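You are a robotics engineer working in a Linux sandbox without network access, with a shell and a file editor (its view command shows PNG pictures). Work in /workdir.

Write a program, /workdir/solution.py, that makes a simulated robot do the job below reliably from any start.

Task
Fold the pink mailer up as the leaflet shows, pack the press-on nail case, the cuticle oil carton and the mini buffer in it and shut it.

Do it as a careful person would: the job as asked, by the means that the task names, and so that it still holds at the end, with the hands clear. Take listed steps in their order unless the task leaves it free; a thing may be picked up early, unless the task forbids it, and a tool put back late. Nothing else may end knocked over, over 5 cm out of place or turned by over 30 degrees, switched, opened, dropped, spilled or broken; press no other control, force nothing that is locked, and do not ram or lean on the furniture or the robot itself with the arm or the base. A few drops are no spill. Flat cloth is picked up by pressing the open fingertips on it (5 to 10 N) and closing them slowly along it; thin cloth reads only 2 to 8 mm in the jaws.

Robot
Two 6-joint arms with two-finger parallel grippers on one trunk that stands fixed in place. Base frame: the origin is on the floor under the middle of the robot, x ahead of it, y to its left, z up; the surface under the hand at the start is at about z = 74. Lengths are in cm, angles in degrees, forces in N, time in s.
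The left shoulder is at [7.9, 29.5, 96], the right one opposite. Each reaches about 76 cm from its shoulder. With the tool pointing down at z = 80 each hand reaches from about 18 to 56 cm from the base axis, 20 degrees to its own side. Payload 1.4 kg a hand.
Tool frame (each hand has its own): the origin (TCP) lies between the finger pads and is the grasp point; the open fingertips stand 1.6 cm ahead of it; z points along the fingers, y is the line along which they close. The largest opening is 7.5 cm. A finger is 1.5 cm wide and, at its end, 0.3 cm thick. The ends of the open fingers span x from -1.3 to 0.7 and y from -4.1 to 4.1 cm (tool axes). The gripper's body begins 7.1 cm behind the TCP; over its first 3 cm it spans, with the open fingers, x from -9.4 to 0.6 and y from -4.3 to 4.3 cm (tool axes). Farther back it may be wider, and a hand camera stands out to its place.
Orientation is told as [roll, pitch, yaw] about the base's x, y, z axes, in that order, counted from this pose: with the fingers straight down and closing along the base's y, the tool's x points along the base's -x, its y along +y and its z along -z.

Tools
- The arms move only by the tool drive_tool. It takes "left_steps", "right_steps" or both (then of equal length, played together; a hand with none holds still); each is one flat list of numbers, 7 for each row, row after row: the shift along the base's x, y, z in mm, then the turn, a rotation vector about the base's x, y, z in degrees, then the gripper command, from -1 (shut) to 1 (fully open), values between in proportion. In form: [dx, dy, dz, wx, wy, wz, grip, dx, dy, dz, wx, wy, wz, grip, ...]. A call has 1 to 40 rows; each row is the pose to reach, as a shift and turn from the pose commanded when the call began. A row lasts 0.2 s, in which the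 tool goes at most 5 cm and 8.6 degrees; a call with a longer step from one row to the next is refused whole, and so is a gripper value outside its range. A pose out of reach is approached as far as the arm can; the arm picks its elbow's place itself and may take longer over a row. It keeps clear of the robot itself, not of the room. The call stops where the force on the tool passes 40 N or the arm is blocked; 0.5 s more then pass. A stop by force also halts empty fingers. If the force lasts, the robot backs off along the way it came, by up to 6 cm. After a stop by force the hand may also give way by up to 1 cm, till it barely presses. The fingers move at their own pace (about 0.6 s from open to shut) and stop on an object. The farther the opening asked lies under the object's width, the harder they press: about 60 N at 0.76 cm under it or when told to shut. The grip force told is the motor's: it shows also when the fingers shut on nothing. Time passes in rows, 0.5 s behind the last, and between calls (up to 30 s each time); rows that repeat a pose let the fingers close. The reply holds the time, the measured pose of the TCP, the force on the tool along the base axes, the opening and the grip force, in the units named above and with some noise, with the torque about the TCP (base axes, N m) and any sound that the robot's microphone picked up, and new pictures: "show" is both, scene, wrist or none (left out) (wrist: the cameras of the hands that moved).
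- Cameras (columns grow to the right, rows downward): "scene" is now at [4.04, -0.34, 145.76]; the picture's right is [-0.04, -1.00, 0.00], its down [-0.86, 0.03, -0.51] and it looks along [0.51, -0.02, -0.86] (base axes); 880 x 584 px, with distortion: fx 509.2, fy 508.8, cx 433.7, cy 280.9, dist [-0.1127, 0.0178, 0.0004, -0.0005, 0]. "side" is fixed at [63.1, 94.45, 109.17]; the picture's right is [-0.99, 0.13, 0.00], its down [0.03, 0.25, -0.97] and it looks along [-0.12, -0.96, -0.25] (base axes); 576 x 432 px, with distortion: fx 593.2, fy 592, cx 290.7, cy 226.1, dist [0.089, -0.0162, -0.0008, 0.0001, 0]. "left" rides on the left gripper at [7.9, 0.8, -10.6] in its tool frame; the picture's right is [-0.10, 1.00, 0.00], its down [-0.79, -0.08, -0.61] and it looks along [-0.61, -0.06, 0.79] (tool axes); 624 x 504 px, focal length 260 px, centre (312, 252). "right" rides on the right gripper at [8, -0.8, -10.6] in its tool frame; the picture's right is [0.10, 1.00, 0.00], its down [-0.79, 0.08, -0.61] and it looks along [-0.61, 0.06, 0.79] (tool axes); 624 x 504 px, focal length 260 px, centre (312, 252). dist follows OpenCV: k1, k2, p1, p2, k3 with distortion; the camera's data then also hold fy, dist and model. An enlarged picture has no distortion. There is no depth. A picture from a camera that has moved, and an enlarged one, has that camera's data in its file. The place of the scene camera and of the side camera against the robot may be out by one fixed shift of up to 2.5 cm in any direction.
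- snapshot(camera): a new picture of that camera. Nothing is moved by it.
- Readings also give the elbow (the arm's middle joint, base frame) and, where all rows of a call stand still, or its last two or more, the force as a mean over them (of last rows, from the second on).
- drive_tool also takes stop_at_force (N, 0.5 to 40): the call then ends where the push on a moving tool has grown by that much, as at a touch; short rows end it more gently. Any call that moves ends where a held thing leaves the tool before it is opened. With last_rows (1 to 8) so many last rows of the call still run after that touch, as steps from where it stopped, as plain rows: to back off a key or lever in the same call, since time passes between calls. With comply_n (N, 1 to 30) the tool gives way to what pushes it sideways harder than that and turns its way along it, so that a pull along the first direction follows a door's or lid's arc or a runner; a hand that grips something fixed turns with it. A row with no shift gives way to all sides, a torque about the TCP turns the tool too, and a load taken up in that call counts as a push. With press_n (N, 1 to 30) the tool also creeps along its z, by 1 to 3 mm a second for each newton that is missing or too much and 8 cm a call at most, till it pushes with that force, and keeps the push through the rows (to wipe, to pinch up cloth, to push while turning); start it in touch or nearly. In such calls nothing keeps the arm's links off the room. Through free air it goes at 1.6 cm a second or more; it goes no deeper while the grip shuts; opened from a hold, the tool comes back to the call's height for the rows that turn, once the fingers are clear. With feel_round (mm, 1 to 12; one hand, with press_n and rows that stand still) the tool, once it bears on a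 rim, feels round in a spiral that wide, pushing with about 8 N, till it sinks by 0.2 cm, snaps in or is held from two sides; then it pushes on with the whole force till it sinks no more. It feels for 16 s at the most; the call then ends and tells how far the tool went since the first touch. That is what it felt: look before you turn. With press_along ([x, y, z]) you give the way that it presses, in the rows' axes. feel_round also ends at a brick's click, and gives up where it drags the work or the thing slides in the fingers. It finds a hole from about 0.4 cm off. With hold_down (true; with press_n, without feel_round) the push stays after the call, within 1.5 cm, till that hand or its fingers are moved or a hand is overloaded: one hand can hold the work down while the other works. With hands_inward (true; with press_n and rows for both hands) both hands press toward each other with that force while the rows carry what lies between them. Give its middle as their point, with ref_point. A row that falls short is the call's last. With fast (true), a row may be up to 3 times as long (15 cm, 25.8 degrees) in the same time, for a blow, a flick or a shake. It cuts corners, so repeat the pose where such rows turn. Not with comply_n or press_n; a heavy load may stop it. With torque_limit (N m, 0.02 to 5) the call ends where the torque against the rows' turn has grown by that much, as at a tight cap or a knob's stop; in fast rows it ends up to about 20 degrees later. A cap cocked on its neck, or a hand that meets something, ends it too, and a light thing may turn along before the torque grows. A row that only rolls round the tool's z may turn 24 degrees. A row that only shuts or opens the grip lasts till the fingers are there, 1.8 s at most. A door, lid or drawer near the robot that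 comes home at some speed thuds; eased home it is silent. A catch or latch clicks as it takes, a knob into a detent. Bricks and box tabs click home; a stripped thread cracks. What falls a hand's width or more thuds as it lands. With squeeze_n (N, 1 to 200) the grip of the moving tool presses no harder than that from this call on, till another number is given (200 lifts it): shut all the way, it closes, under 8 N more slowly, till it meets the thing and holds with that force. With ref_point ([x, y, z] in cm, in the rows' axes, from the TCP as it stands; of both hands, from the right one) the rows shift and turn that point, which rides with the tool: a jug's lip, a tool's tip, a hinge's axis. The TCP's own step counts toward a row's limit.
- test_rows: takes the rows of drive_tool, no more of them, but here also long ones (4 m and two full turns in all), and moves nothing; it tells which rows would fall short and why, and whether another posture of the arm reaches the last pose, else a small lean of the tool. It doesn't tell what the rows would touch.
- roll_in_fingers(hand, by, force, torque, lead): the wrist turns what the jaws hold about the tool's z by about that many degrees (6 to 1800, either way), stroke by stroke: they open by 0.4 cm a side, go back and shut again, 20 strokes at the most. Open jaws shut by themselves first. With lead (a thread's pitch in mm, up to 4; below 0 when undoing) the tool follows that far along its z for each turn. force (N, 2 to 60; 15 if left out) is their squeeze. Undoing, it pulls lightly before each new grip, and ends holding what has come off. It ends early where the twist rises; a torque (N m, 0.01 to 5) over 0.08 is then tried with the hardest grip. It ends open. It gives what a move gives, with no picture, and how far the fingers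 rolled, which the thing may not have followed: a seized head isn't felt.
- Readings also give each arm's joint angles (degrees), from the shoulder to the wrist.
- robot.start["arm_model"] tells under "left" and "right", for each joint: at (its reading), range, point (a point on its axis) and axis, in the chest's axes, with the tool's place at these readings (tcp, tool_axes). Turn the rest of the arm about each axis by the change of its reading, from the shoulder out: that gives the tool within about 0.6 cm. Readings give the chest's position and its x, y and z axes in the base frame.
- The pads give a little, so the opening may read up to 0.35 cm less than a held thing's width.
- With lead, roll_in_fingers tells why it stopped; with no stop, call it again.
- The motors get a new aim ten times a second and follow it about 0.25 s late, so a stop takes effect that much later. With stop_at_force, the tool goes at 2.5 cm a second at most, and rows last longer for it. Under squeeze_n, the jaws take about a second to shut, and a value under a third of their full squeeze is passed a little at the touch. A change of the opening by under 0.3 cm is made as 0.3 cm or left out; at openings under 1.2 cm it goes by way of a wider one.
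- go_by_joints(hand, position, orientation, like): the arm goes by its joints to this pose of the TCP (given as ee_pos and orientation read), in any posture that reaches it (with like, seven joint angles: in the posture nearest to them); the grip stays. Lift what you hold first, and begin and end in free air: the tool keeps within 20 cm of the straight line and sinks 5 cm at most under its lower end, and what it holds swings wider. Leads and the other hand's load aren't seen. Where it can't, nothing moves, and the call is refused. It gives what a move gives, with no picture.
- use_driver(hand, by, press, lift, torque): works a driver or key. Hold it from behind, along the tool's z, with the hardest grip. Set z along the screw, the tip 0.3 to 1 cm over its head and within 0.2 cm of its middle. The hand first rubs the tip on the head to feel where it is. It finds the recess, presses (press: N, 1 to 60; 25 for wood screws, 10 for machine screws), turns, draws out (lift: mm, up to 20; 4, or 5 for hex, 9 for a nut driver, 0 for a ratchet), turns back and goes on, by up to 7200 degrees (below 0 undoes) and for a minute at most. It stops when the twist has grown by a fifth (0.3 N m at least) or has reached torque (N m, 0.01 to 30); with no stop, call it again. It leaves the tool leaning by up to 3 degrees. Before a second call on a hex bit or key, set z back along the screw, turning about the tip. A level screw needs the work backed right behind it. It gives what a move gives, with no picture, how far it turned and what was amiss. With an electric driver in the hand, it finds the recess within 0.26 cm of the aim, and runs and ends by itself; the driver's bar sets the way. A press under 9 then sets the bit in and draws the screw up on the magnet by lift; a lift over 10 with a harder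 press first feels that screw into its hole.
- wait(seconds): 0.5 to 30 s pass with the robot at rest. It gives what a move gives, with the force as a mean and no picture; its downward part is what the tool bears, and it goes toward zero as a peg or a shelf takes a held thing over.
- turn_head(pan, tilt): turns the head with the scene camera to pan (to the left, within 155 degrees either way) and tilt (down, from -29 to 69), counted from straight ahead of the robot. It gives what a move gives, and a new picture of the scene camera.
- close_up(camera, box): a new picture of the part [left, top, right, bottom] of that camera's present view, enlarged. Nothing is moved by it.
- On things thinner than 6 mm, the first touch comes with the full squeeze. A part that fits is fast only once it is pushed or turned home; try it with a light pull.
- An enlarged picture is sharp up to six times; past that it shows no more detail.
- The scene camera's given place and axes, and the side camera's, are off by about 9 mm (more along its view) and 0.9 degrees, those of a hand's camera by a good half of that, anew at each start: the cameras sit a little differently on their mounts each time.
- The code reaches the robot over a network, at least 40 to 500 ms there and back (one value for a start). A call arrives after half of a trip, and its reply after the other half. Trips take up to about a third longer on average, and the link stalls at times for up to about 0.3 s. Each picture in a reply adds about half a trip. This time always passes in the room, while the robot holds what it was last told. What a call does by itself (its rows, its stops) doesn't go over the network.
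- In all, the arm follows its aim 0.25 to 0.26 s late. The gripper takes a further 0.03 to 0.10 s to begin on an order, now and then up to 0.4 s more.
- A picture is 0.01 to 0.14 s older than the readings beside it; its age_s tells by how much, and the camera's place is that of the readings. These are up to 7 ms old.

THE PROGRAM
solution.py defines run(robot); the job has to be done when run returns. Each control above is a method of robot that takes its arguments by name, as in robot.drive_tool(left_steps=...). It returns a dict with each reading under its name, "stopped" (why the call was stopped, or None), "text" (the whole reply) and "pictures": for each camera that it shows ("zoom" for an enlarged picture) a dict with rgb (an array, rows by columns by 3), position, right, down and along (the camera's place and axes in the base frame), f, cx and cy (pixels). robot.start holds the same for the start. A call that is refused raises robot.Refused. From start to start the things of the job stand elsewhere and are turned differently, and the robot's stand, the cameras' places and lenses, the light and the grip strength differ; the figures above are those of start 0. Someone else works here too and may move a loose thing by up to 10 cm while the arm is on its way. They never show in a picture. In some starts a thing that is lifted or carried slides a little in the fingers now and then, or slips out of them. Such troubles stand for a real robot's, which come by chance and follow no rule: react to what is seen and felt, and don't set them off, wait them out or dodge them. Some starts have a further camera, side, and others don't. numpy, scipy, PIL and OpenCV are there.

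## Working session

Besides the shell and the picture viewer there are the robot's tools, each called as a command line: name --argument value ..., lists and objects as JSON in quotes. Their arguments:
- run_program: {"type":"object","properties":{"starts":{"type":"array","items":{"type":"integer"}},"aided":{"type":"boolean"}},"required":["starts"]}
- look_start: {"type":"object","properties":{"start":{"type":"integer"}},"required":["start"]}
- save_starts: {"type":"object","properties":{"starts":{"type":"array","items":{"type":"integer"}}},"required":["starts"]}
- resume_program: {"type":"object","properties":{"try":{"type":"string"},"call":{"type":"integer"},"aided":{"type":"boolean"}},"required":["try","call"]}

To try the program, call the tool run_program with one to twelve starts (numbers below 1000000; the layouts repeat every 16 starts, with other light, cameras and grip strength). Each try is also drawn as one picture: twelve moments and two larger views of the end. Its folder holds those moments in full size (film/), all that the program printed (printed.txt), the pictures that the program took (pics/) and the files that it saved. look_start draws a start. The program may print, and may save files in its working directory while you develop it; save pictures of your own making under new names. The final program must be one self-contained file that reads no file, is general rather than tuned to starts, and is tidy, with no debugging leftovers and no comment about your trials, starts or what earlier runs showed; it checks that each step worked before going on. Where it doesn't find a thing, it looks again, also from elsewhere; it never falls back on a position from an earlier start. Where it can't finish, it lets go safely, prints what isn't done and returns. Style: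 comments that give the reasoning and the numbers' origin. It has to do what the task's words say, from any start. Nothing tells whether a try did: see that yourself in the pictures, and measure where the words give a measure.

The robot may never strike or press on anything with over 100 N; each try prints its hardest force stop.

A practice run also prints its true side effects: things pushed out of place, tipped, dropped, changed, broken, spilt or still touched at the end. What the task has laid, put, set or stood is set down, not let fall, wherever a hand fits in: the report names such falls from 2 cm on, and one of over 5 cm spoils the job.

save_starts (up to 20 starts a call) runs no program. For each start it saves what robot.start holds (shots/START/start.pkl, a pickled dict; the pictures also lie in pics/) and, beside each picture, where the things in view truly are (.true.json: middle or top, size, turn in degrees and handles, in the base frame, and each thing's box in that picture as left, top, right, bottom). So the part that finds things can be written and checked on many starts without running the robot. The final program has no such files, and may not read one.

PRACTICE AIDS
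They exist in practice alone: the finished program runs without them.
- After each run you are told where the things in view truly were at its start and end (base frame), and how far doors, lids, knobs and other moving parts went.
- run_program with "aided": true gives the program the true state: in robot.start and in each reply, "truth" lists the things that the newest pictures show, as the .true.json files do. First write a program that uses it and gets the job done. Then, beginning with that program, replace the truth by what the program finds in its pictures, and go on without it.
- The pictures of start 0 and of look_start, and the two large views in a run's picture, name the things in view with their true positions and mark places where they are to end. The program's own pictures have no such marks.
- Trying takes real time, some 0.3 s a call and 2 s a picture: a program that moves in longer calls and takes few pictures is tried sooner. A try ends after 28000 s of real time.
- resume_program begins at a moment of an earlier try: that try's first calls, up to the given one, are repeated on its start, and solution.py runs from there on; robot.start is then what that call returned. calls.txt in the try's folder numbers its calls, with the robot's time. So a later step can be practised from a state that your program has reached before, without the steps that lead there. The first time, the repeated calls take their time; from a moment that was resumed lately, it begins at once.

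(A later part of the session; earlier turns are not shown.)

View /workdir/v/m.png

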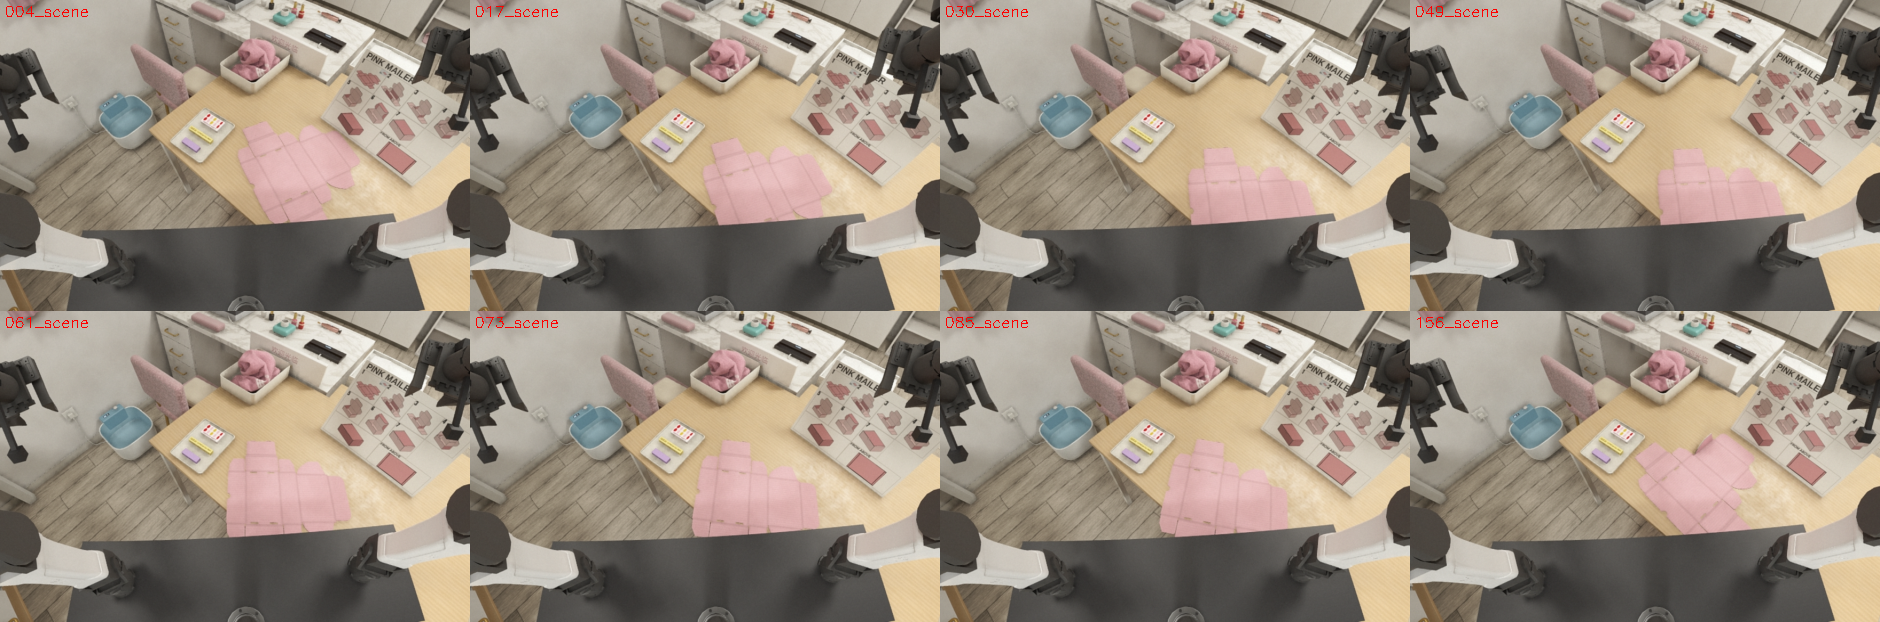

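```bash
cd /workdir/src; ls; wc -l *.py; cat l_job.py i_bench.py
```

```text
a_geo.py
b_arm.py
c_rig.py
d_model.py
dry.py
dry.txt
e_see.py
ev.py
f_find.py
fmap.py
g_plan.py
h_ways.py
i_bench.py
j_fold.py
k_pack.py
l_job.py
lg
lib.py
mk.sh
ov
sub.py
sv.py
t.py
t2.py
t3.py
tr
trm.py
tt
x1.py
x2.py
z_debug.py
   110 a_geo.py
   121 b_arm.py
   207 c_rig.py
   145 d_model.py
    52 dry.py
   233 e_see.py
    27 ev.py
   157 f_find.py
    17 fmap.py
   203 g_plan.py
   474 h_ways.py
   284 i_bench.py
   255 j_fold.py
   180 k_pack.py
   211 l_job.py
    63 lib.py
     4 sub.py
     6 sv.py
    26 t.py
    15 t2.py
    14 t3.py
    11 trm.py
    27 x1.py
    13 x2.py
   142 z_debug.py
  2997 total
# ---------------------------------------------------------------- the job

# The arms are short and their wrists turn little, so each stage has its own best place and turn for the base (x, y, yaw).
FOR_WING = {'R': (36, -12, -135), 'L': (32, -11, -88)}
FOR_WALLS, FOR_SIDES, FOR_PACKING, FOR_LID = (38, -12, -135), (41, -11, -84), (37, -9, -90), (39, -7, -162)
FOR_REFOLD = {'wingR': (33, -13, -128), 'wingL': (36, -16, -88)}
UPRIGHT_WING, TURNED_EAR = 80, 74
FRONT_ENOUGH = 149  # after less the front wall leans out, and its ears then stand too high for the side walls to roll over them
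RIDGE = 9.2         # where the top of a side wall is highest until its tabs are home
TRIES = 7
EARS = ('fearR', 'bearR', 'fearL', 'bearL')
HOLDS = {'L': [AT_EAR], 'R': [AT_SIDE]}


def wing_sweeps(name, rest):
    """A finger that fits under a low wing may lack the reach to fold it right over. Then it first raises it for a better one."""
    return [sweep_over(name, 168, 10.6, rest)] + [sweep_over(name, 85, 10.6, rest, 1.3)] * (rest < 35)


def wing_works(mailer, side):
    name, holds = 'wing' + side, [ON_LID[side]]
    rest = mailer.angle[name]
    return ([({}, [flip_up(name, 12)], holds)] * (rest < 7)
            + [({name: angle}, wing_sweeps(name, angle), holds) for angle in {max(rest, 14), max(rest, 40)}])


def side_works(side):
    ears = dict.fromkeys(EARS, 90)
    return [(ears, [roll_over(side)], HOLDS[side]), ({**ears, **dict.fromkeys(wall_creases(side), 90)}, [press_top(side, RIDGE, 14)], [])]


def side_doubts(side):
    return {'outer' + side: 24, 'inner' + side: 24, 'back': 10, 'front': 4}


def front_works(rest):
    """While the wall is lifted, the base has to be held near it or it tilts. Then that hand makes way for the wall."""
    angles = {'back': 78, 'lid': -55, 'front': rest}
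    return ([(angles, [sweep_over('front', 100, 19, rest, rocked=rest < ROCK)], [AFTER_ROCKING if rest < ROCK else BY_FRONT])] * (rest < 30)
            + [({**angles, 'front': max(rest, 45)}, [sweep_over('front', FRONT_BEND, 19, 45)], [ON_BASE])])


class Job(Packer):
    """The steps of the leaflet. The wings are bent first, because they are the only handles that the flat blank has."""

    def __init__(self, robot):
        super().__init__(robot)
        self.clicks, self.presses = dict.fromkeys(SIGN, 0), dict.fromkeys(SIGN, 0)
        self.flips, self.front_bends, self.shuts, self.jammed = dict.fromkeys(SIGN, 0), [], 0, False

    def raise_wing(self):
        """The blank is hard to turn before it has a handle, so the wing that has more room as it lies comes first."""
        def task(side):
            return (*FOR_WING[side][:2], FOR_WING[side][2] if handles(self.mailer) else self.mailer.yaw), wing_works(self.mailer, side)

        def merit(side):
            return best_stand(self.space, self.mailer, *task(side))[0] + 0.1 * (side == 'L') + self.mailer.angle['wing' + side]
        sides = [side for side in SIGN if self.mailer.angle['wing' + side] <= UPRIGHT_WING]
        side = sides[0] if len(sides) == 1 else max(sides, key=merit)
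        name = 'wing' + side
        self.stand(*task(side))
        for _ in range(2):
            if self.mailer.angle[name] < 7:
                self.flips[side] += 1
                self.flip(name, [ON_LID[side]], (9, 11, 13, 15)[self.flips[side] % 4])
        if self.mailer.angle[name] >= 7:
            self.sweep(name, wing_sweeps(name, self.mailer.angle[name]), [ON_LID[side]])

    def raise_back(self):
        self.stand(FOR_WALLS, [({}, Z_FOLDS, [BY_BACK])] + front_works(0))
        self.back_wall()
        self.survey(back=15, lid=15)

    def raise_front(self):
        self.stand(FOR_WALLS, front_works(self.mailer.angle['front']))
        upright = self.mailer.angle['front'] >= 30
        bend = self.sweep('front', *front_works(self.mailer.angle['front'])[0][1:], most=9)
        self.front_bends += [bend] * upright

    def front_stands(self):
        return self.mailer.angle['front'] > 66 and (max(self.front_bends, default=0) > FRONT_ENOUGH or len(self.front_bends) > 2)

    def turn_ear(self, name):
        """The place is chosen for the ears that are still to come too, which saves sliding."""
        later = [ear for ear in EARS if self.mailer.angle[ear] <= TURNED_EAR]
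        self.stand(FOR_SIDES, [(dict.fromkeys(later[:k], 90), [swing_in(ear)], [AT_FRONT]) for k, ear in enumerate(later)] + side_works('L')[:1])
        self.swing(name, [AT_FRONT])

    def close_side(self, side):
        clicks = self.rig.clicks
        try:
            if self.mailer.stands(side):
                self.presses[side] += 1
                if self.presses[side] > 1:
                    self.squeeze_wall(side)
                self.press_tabs(side, RIDGE + (0.3, 0, -0.3)[self.presses[side] % 3], min(12 + 4 * self.presses[side], HARDEST))
            else:
                self.presses[side] = 0
                self.stand(FOR_SIDES, side_works(side), 0.9)
                # Once the walls are locked, an ear that stands out over the flap can't give way to it.
                for ear in EARS[:2] if side == 'R' and self.mailer.angle['outerR'] < 20 else ():
                    if self.mailer.angle[ear] < 82:
                        self.swing(ear, HOLDS[side])
                self.side_wall(side, HOLDS[side])
        finally:
            self.clicks[side] += self.rig.clicks - clicks
        self.survey(**side_doubts(side))
        if self.clicks[side] > 1:
            self.mailer = self.mailer.but(**dict.fromkeys(wall_creases(side), 90)).settled()

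    def square_wing(self, name):
        """A wing that leans inward is in the tuck flap's way, and one that leans outward catches on the side wall."""
        if self.mailer.angle[name] > 90:
            self.stand(self.mailer.pose, [({}, [EASE_WING[name]], [AT_FRONT])])
            self.twist(EASE_WING[name], name, 90)
        else:
            self.stand(FOR_REFOLD[name], [({}, [refold(name)], [AT_FRONT])])
            self.refold_wing(name)

    def lid_work(self):
        # On an upright lid the hand pushes straight down, and the mailer needs no holding.
        return {'tuck': max(self.mailer.angle['tuck'], 65)}, [tuck_in()], [AT_FRONT] * (self.mailer.angle['lid'] < -20)

    def bend_tuck(self):
        self.stand(FOR_LID, [({}, [BEND_TUCK], [AT_FRONT]), self.lid_work()])
        self.twist(BEND_TUCK, 'tuck', 65)

    def close_lid(self):
        if self.jammed:
            self.square_wing(min(EASE_WING, key=self.mailer.angle.get))
        self.stand(FOR_LID, [self.lid_work()])
        self.shuts += 1
        try:
            self.shut(self.lid_work()[2], min(17 + 4 * self.shuts, 28))
        except Failed as trouble:
            self.mailer = self.mailer.but(tuck=min(self.mailer.angle['tuck'], 98))
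            self.jammed = isinstance(trouble, Jammed)
            raise
        self.survey(lid=25, tuck=10)

    def stages(self):
        """Lists of steps. A step is a name, whether it is done, the work, and the creases in doubt if that breaks off."""
        def bent(name, least):
            return lambda: self.mailer.angle[name] > least

        def side_wall(side):
            # Each of its two tabs clicks as it goes home.
            return ('roll the side walls in', lambda: self.mailer.stands(side) and (self.clicks[side] > 1 or self.presses[side] > 2),
                    partial(self.close_side, side), side_doubts(side))
        yield [('find the mailer', lambda: self.mailer is not None, self.survey, {})]
        yield [('bend the wings', lambda some=some: some(self.mailer.angle['wing' + side] > UPRIGHT_WING for side in SIGN),
                self.raise_wing, {'wingR': 26, 'wingL': 26}) for some in (any, all)]
        yield [('raise the back wall', bent('back', 52), self.raise_back, {'back': 20, 'lid': 20, 'wingR': 10})]
        yield [('raise the front wall', self.front_stands, self.raise_front, {'front': 26, 'fearR': 11, 'fearL': 11})]
        yield [('turn the ears in', bent(ear, TURNED_EAR), partial(self.turn_ear, ear), {'back': 10, ear: 24}) for ear in EARS] + [side_wall('L')]
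        yield [side_wall(side) for side in 'LR']
        yield [('pack the ' + name, lambda name=name: name in self.packed, partial(self.pack, name), {}) for name in GOODS]
        yield [('put the tray back', lambda: self.tray_home is None or norm(self.space.things[TRAY].centre - self.tray_home) < 2.5,
                lambda: self.drag_tray(self.tray_home), {})]
        for name in EASE_WING:
            yield [('set the wings square', lambda name=name: 82 < self.mailer.angle[name] < 96, partial(self.square_wing, name), {'lid': 10, name: 10})]
        yield [('bend the tuck flap', bent('tuck', 45), self.bend_tuck, {'lid': 22, 'tuck': 25})]
        yield [('shut the lid', bent('lid', 83), self.close_lid, {'lid': 30, 'tuck': 20})]

    def recover(self, creases):
        for side in SIGN:
            if self.presses[side] and self.clicks[side] < 2:
                creases = {**side_doubts(side), **creases}
        for _ in range(3):
            try:
                self.back_off()
                self.space.things = {name: thing for name, thing in self.space.things.items() if name == TRAY}
                self.survey(**creases)
                return
            except Failed as trouble:
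                print(f'While getting clear: {trouble}.')

    def attempt(self, text, work, creases):
        """After any trouble, get clear and look at everything again. A place that proved cramped is shunned in the next try."""
        try:
            work()
        except Failed as trouble:
            print(f'Trying to {text}: {trouble}.')
            self.space.cramped += [self.mailer.pose] if self.mailer and isinstance(trouble, Cramped) else []
            self.recover(creases)
        else:
            self.space.cramped = []

    def finish(self, stage):
        """Work at the first step that is not done, for a later look may show that an earlier one has failed."""
        tries = [0] * len(stage)
        while True:
            k = next((k for k, (_, done, *_) in enumerate(stage) if not done()), None)
            if k is None or tries[k] == TRIES:
                return [] if k is None else stage[k:]
            tries[k] += 1
            self.attempt(stage[k][0], *stage[k][2:])

    def do(self):
        stages = list(self.stages())
        for k, stage in enumerate(stages):
            left = self.finish(stage)
            if left:
                self.recover({})
                print('Not done: ' + ', '.join(dict.fromkeys(text for text, *_ in sum(stages[k + 1:], left))) + '.')
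                return
        print('The mailer is folded, packed and shut.')


def run(robot):
    Job(robot).do()
# ---------------------------------------------------------------- keeping track

GAZES = ((-3, 60), (-25, 62), (22, 58), (-3, 45))  # pan and tilt; the first shows all that the hands can reach


class Eyes:
    """The head's camera tells where things are. A hand's camera tells where that hand is among them."""

    def __init__(self, robot):
        self.rig, self.space = Rig(robot), Space()
        self.hands = self.rig.hands
        self.mailer = self.wood = self.gaze = self.head = None
        self.head_turn, self.head_shift = np.eye(3), np.zeros(3)
        self.woods = {name: wood_colour(View(robot.start['pictures'][name])) for name in HANDS}

    def balls(self, name, pad=0.0):
        hand = self.hands[name]
        X, r, _ = body(name, *hand.pose, hand.opening)
        return X, r + pad

    def head_view(self, around=None, gaze=None):
        """The whole scene in a direction, or a close-up around some points."""
        if around is None:
            picture = self.rig.picture('scene') if gaze == self.gaze else self.rig.call('turn_head', pan=gaze[0], tilt=gaze[1])['pictures']['scene']
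        else:
            px, size = project(self.head, around), self.head['rgb'].shape[1::-1]
            box = *np.clip(px.min(0) - 30, 0, np.subtract(size, 60)), *np.clip(px.max(0) + 30, 60, size)
            picture = self.rig.call('close_up', camera='scene', box=[int(a) for a in box])['pictures']['zoom']
        view = View(picture, None, [ball for name in HANDS for ball in zip(*self.balls(name, 1.0))])
        view.turn, view.shift = self.head_turn, self.head_shift
        plate = [(CHEST[1][0] + 0.3, y, CHEST[1][2]) for y in range(-45, 46, 5)] + [(0, y, CHEST[1][2]) for y in (45, -45)]
        cv2.fillPoly(view.blind, [np.int32(project(view.camera, vec(plate)))], 1)
        if around is None:
            self.gaze, self.head = gaze, view.camera
        return view

    def hand_view(self, name, load=()):
        hand, picture = self.hands[name], self.rig.picture(name)
        p, R = hand.raw
        if hand.opening > 6 and len(hand.mounts) < 7:
            hand.mounts += [d for d in [mount_error(picture, p, R, hand.opening)] if d is not None]
        place, turn = picture['position'] + R @ np.median(hand.mounts or [np.zeros(3)], 0), hand.pose[1] @ R.T
        picture = {**picture, 'position': hand.pose[0] + turn @ (place - p), **{k: turn @ picture[k] for k in ('right', 'down', 'along')}}
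        own = list(zip(*self.balls(name, 0.45)))[:len(BALLS) - 4]
        own += [(hand.pose[0] + hand.pose[1] @ point + UP, 1.8) for point in load]
        view = View(picture, hand.pose[0], own + list(zip(*self.balls(OTHER[name], 1.3))))
        # Many pictures show little but the mailer, so a camera keeps the most wooden colour that it has seen.
        self.woods[name] = min(self.woods[name], wood_colour(view), key=lambda wood: 2 * wood[0] - wood[1])
        return view

    def search(self, thing, view=None):
        """Find a thing near its last place or anywhere, turning the head if need be. Gives it and the view."""
        for gaze in GAZES:
            view = view or self.head_view(gaze=gaze)
            self.wood = self.wood or wood_colour(view)
            for radius, turn in ((13, 36), (42, 180)):
                found, score = find(view, self.wood, thing, radius, turn)
                if score > (0.36 if thing.name == CASE else 0.45) + 0.2 * (turn < 180):
                    return found, view
            view = None
        raise Failed(f'the {thing.name} is not to be seen')

    def make_out(self, view, mailer, creases):
        """Fit the mailer closely. If it has another shape than was thought, the rough search may have put it wrong."""
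        shapes = [with_angles(self.mailer, [(name, angle)]) for name, spread in creases.items() for angle in likely_angles(mailer, name, spread, 25)]
        found = [find(view, self.wood, state, 18, 48) for state in [mailer] + shapes]
        mailer = found[np.argmax([score + 0.04 * (k == 0) for k, (_, score) in enumerate(found)])][0]
        close = self.head_view(mailer.rims())
        mailer = refine([close], fit(close, mailer, place=1, yaw=3, **doubts(mailer, 5, **creases))[0], **creases)
        mailer, share = fit(close, mailer, place=0.3, yaw=1, reach=1, **doubts(mailer, 3))
        if share < 0.55:
            raise Failed('the mailer does not look as it should')
        return mailer

    def take_stock(self, **creases):
        """Find mailer, tray and table afresh. The head's camera is put where, on average, it agrees with the hands."""
        fixes = np.vstack([hand.fixes for hand in self.hands.values()])
        offset = fixes.sum(0) / max(len(fixes), 1) * (1, 1, 0, 0, 0, 0)
        self.head_shift = self.head_shift - offset[:3]
        for hand in self.hands.values():
            hand.fixes, hand.shift = hand.fixes - offset, hand.shift - offset[:3]
        mailer, view = self.search(self.mailer or Mailer((45, -5), 0))
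        if self.mailer is None:
            # The flat blank's size and shape tell the camera's height and tilt.
            mailer = fit(view, mailer, turn=0.6, shift=1.5, place=9, yaw=9)[0]
            self.head_turn, self.head_shift = view.turn, view.shift
        else:
            mailer = self.make_out(view, mailer, creases)
        self.mailer, tray = mailer.settled(), self.search(self.space.things.get(TRAY) or Thing(TRAY, vec(55, 5, TABLE), 0), view)[0]
        self.space.things[TRAY], self.space.table = tray, self.space.table or Table(view, self.wood, mailer, tray)
        self.space.table.map.middle -= offset[:3]

    def register(self, name, view, **creases):
        """Fit a hand's view to the mailer. If that takes more than a hand is ever off, the mailer has been moved."""
        def guesses():
            yield np.eye(3), ZERO, 1
            seen = find(view, self.woods[name], self.mailer, 6, 12)[0]
            turn = rot(UP, self.mailer.yaw - seen.yaw)
            yield turn, self.mailer.centre - view.pivot - turn @ (seen.centre - view.pivot), 1
            for shift in (ZERO, *1.5 * arm_plane(np.arange(0, 360, 90))[0]):
                yield np.eye(3), shift, 1.4
        fits, hand = [], self.hands[name]
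        for view.turn, view.shift, doubt in guesses():
            mailer, found = fit(view, self.mailer, turn=2.5 * doubt, shift=0.7 * doubt, reach=2.5 * doubt, **doubts(self.mailer, 2.5, **creases))
            fits.append((agreement(view, mailer), found, mailer, view.turn, view.shift))
            view.turn, view.shift = np.eye(3), ZERO
            if found > (0.8 if len(hand.fixes) else 0.9):
                break
        _, found, mailer, view.turn, view.shift = max(fits, key=lambda result: result[0])
        if found < 0.5 or norm(hand.shift + view.shift) > (3.5 if len(hand.fixes) > 4 else 5.5):
            raise Failed(f'the {name} hand does not see the mailer where it was')
        return mailer

    def put_right(self, name, view):
        self.hands[name].put_right(view.shift, view.turn)
        self.space.bias[name] = self.hands[name].bias

    def look(self, name, **creases):
        """Put a hand's pose right by what its camera shows of the mailer, and the creases that it is to work on."""
        view = self.hand_view(name, self.space.loads.get(name, ()))
        self.mailer = self.register(name, view, **creases).settled()
        self.put_right(name, view)
        return view

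    def measure(self, name, **creases):
        """See with two cameras what has become of the creases that a hand has worked on."""
        head, view = self.head_view(self.mailer.rims()), self.hand_view(name)
        mailer, found = fit(head, self.mailer, place=0.7, yaw=2.5, **creases)
        if found > 0.6:
            self.mailer = self.mailer.moved(mailer.centre, mailer.yaw)
        mailer = refine([head, view], self.register(name, view, **creases), **creases)
        self.mailer = fit(view, mailer, turn=1, shift=0.3, reach=1, **doubts(mailer, 2.5))[0].settled()
        self.put_right(name, view)


class Bench(Eyes):
    """Both hands at the mailer: getting about, holding it, and sliding it to where they can work on it."""

    held = None

    def travel(self, name, p, R, jaws=None):
        """Go to a pose through free air. With no jaws given, the grip stays as it is."""
        hand = self.hands[name]
        if norm(p - hand.aim[0]) > 15 or norm(rotvec(R @ hand.aim[1].T)) > 45:
            hand.forget_posture()
        slim = None if jaws is None else min(jaws, hand.jaws)
        for _ in range(2):
            poses, room = self.space.route(name, hand.aim, (p, R), hand.opening if slim is None else slim, self.mailer, self.balls(OTHER[name]))
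            if room > -0.3:
                self.rig.move(name, [Step(*pose, slim) for pose in poses] + [Step(jaws=jaws)], stride=3.5)
                hand.check_aim()
                return
            if not self.held or self.held.hand == name:
                self.park(OTHER[name])
        raise Cramped(f'the {name} hand found no free way')

    def park(self, name):
        hand = self.hands[name]
        if norm(hand.aim[0] - PARKED[name][0]) > 6:
            if self.mailer:
                poses, _ = self.space.route(name, hand.aim, PARKED[name], hand.jaws, self.mailer, self.balls(OTHER[name]))
            else:
                poses = zip(*fk(name, np.linspace(hand.joints, ik(name, *PARKED[name])[0], 12)))
            self.rig.move(name, [Step(*pose) for pose in poses] + [Step(jaws=WIDE)], stride=3.5, squeeze_n=200)
            hand.check_aim()

    def survey(self, **creases):
        self.let_go()
        for name in sorted(HANDS, key=lambda name: -self.hands[name].pose[0][2]):
            self.park(name)
        self.take_stock(**creases)

    def approach(self, plan):
        """Bring a hand to the first step of a plan. Its jaws stay open until its camera's mount is known."""
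        step = plan.steps(self.mailer)[0]
        self.travel(plan.hand, step.p, step.R, WIDE if len(self.hands[plan.hand].mounts) < 3 else step.jaws)

    def touch_down(self, name, over, pressing):
        """Meet a surface at 2 cm a second, for a faster touch is a blow, and then press."""
        self.rig.move(name, [over])
        self.rig.move(name, [pressing._replace(push=-6 * UP)], stride=0.4)
        # If it has met the surface early, the stiff arm would press far too hard.
        hand = self.hands[name]
        p, R = hand.pose
        hand.shift = hand.shift + np.clip((hand.aim[0] - p) @ R[:, 2], 0, 1) * R[:, 2]
        self.rig.move(name, [pressing], stride=0.8)

    def feel(self, name, level, most):
        """A fingertip that presses on something tells its own height better than the camera does."""
        hand = self.hands[name]
        p, R = hand.pose
        error = level - (p + fingertip(R, hand.opening, -UP) - corner_drop(R))[2]
        hand.shift = hand.shift + np.clip(error, -most, most) * UP
        return error

    def grip(self, plan, name):
        """Close on a panel. Gives the rest of the plan's steps for the spot and the turn at which the jaws did close."""
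        rig, hand, steps = self.rig, self.hands[plan.hand], plan.steps(self.mailer)
        rig.move(hand.name, steps[:2], stride=1.5)
        rig.settle(hand.name, steps[1])
        rig.go(hand.name, jaws=0)
        (p, R), (Q, t) = hand.pose, steps[2].mailer.frame(name)
        if norm(p - steps[1].p) > 2 or hand.opening < CARD / 3:
            raise Failed('the jaws did not get over the card')
        return list(plan.way.steps(self.mailer, Q.T @ R, ((p + TIP * R[:, 2] - t) @ Q)[:2]))[2:]

    def hold(self, plan, look=True):
        self.approach(plan)
        if not plan.way.pinched:
            if look:
                self.look(plan.hand)
            steps = plan.steps(self.mailer)
            self.touch_down(plan.hand, *steps[1:3])
            self.rig.move(plan.hand, steps[3:], stride=1.5)
        else:
            self.look(plan.hand, **{plan.way.pinched: 4})
            steps = self.grip(plan, plan.way.pinched)
            self.rig.move(plan.hand, steps[1:], stride=1.0)
        self.held, self.mailer = plan, steps[-1].mailer

    def lean_back(self, angle):
        """The hand that holds a back ear turns the back wall to an angle."""
        hand, by = self.hands[self.held.hand], angle - self.mailer.angle['back']
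        (p, R), Q, pivot = hand.aim, rot(self.mailer.u, by), self.mailer.crease('back')[0]
        self.rig.go(hand.name, pivot + Q @ (p - pivot), Q @ R, push=hand.push, stride=1)
        self.mailer = self.mailer.but(back=angle)

    def let_go(self):
        if self.held:
            if self.held.way is AT_EAR and not self.mailer.stands('L'):
                self.lean_back(64)  # where it would spring to
            name, pinched, self.held = self.held.hand, self.held.way.pinched, None
            p, R = self.hands[name].pose
            if pinched:
                self.rig.move(name, [Step(p, R), Step(jaws=3)], rest=3)
                self.rig.go(name, p - 6 * R[:, 2])
            else:
                self.rig.move(name, [Step(p + 0.5 * UP, R), Step(p + 4 * UP)])

    def back_off(self):
        """Whatever the hands were about: ease the push, open the jaws, and draw the fingers out along their length."""
        holder, self.held, self.space.loads = self.held and self.held.hand, None, {}
        for name in sorted(HANDS, key=lambda name: name == holder):
            hand = self.hands[name]
            if self.mailer and hand.pose[0][2] < TABLE + 26:
                # Bent card springs back and takes the soft hand along, so the aim follows it twice.
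                for step in (lambda p, R: Step(), Step, Step, lambda p, R: Step(jaws=WIDE if p[2] > TABLE + 9 else max(hand.opening + 1, 3), push=hand.push),
                             lambda p, R: Step(p - 7 * R[:, 2]), lambda p, R: Step(p + 3 * UP)):
                    with suppress(Failed):
                        self.rig.move(name, [step(*hand.pose)], stride=1.2, rest=2)

    def plan(self, ways, holds):
        plan = choose(self.space, self.mailer, ways, holds, self.held)
        if not plan or plan.room < 0:
            raise Cramped('the hands have no room')
        return plan

    def prepare(self, ways, holds):
        """Choose how to do a piece of work, hold the mailer for it, and bring the working hand over its start."""
        plan = self.plan(ways, holds)
        old, new = self.held, plan.hold
        if not (old and new and (old.way, old.i, old.hand) == (new.way, new.i, new.hand)):
            self.let_go()
            self.park(plan.hand if new else OTHER[plan.hand])
            if new:
                self.hold(new)
        self.approach(plan)
        return plan

    def stand(self, home, works, inertia=0.5):
        """Slide the mailer to a place near home where the hands have room for these works, unless it is at one."""
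        for inertia in (inertia, 1.2):
            goal = best_stand(self.space, self.mailer, home, works, inertia)[1]
            for near in (0.8, 2, 3):
                if apart(goal.pose, self.mailer.pose) > near:
                    plan = plan_slide(self.space, self.mailer, goal)
                    self.let_go()
                    self.park(OTHER[plan.hand])
                    self.hold(plan)
                    self.survey()
            if goal is self.mailer:
                return
```

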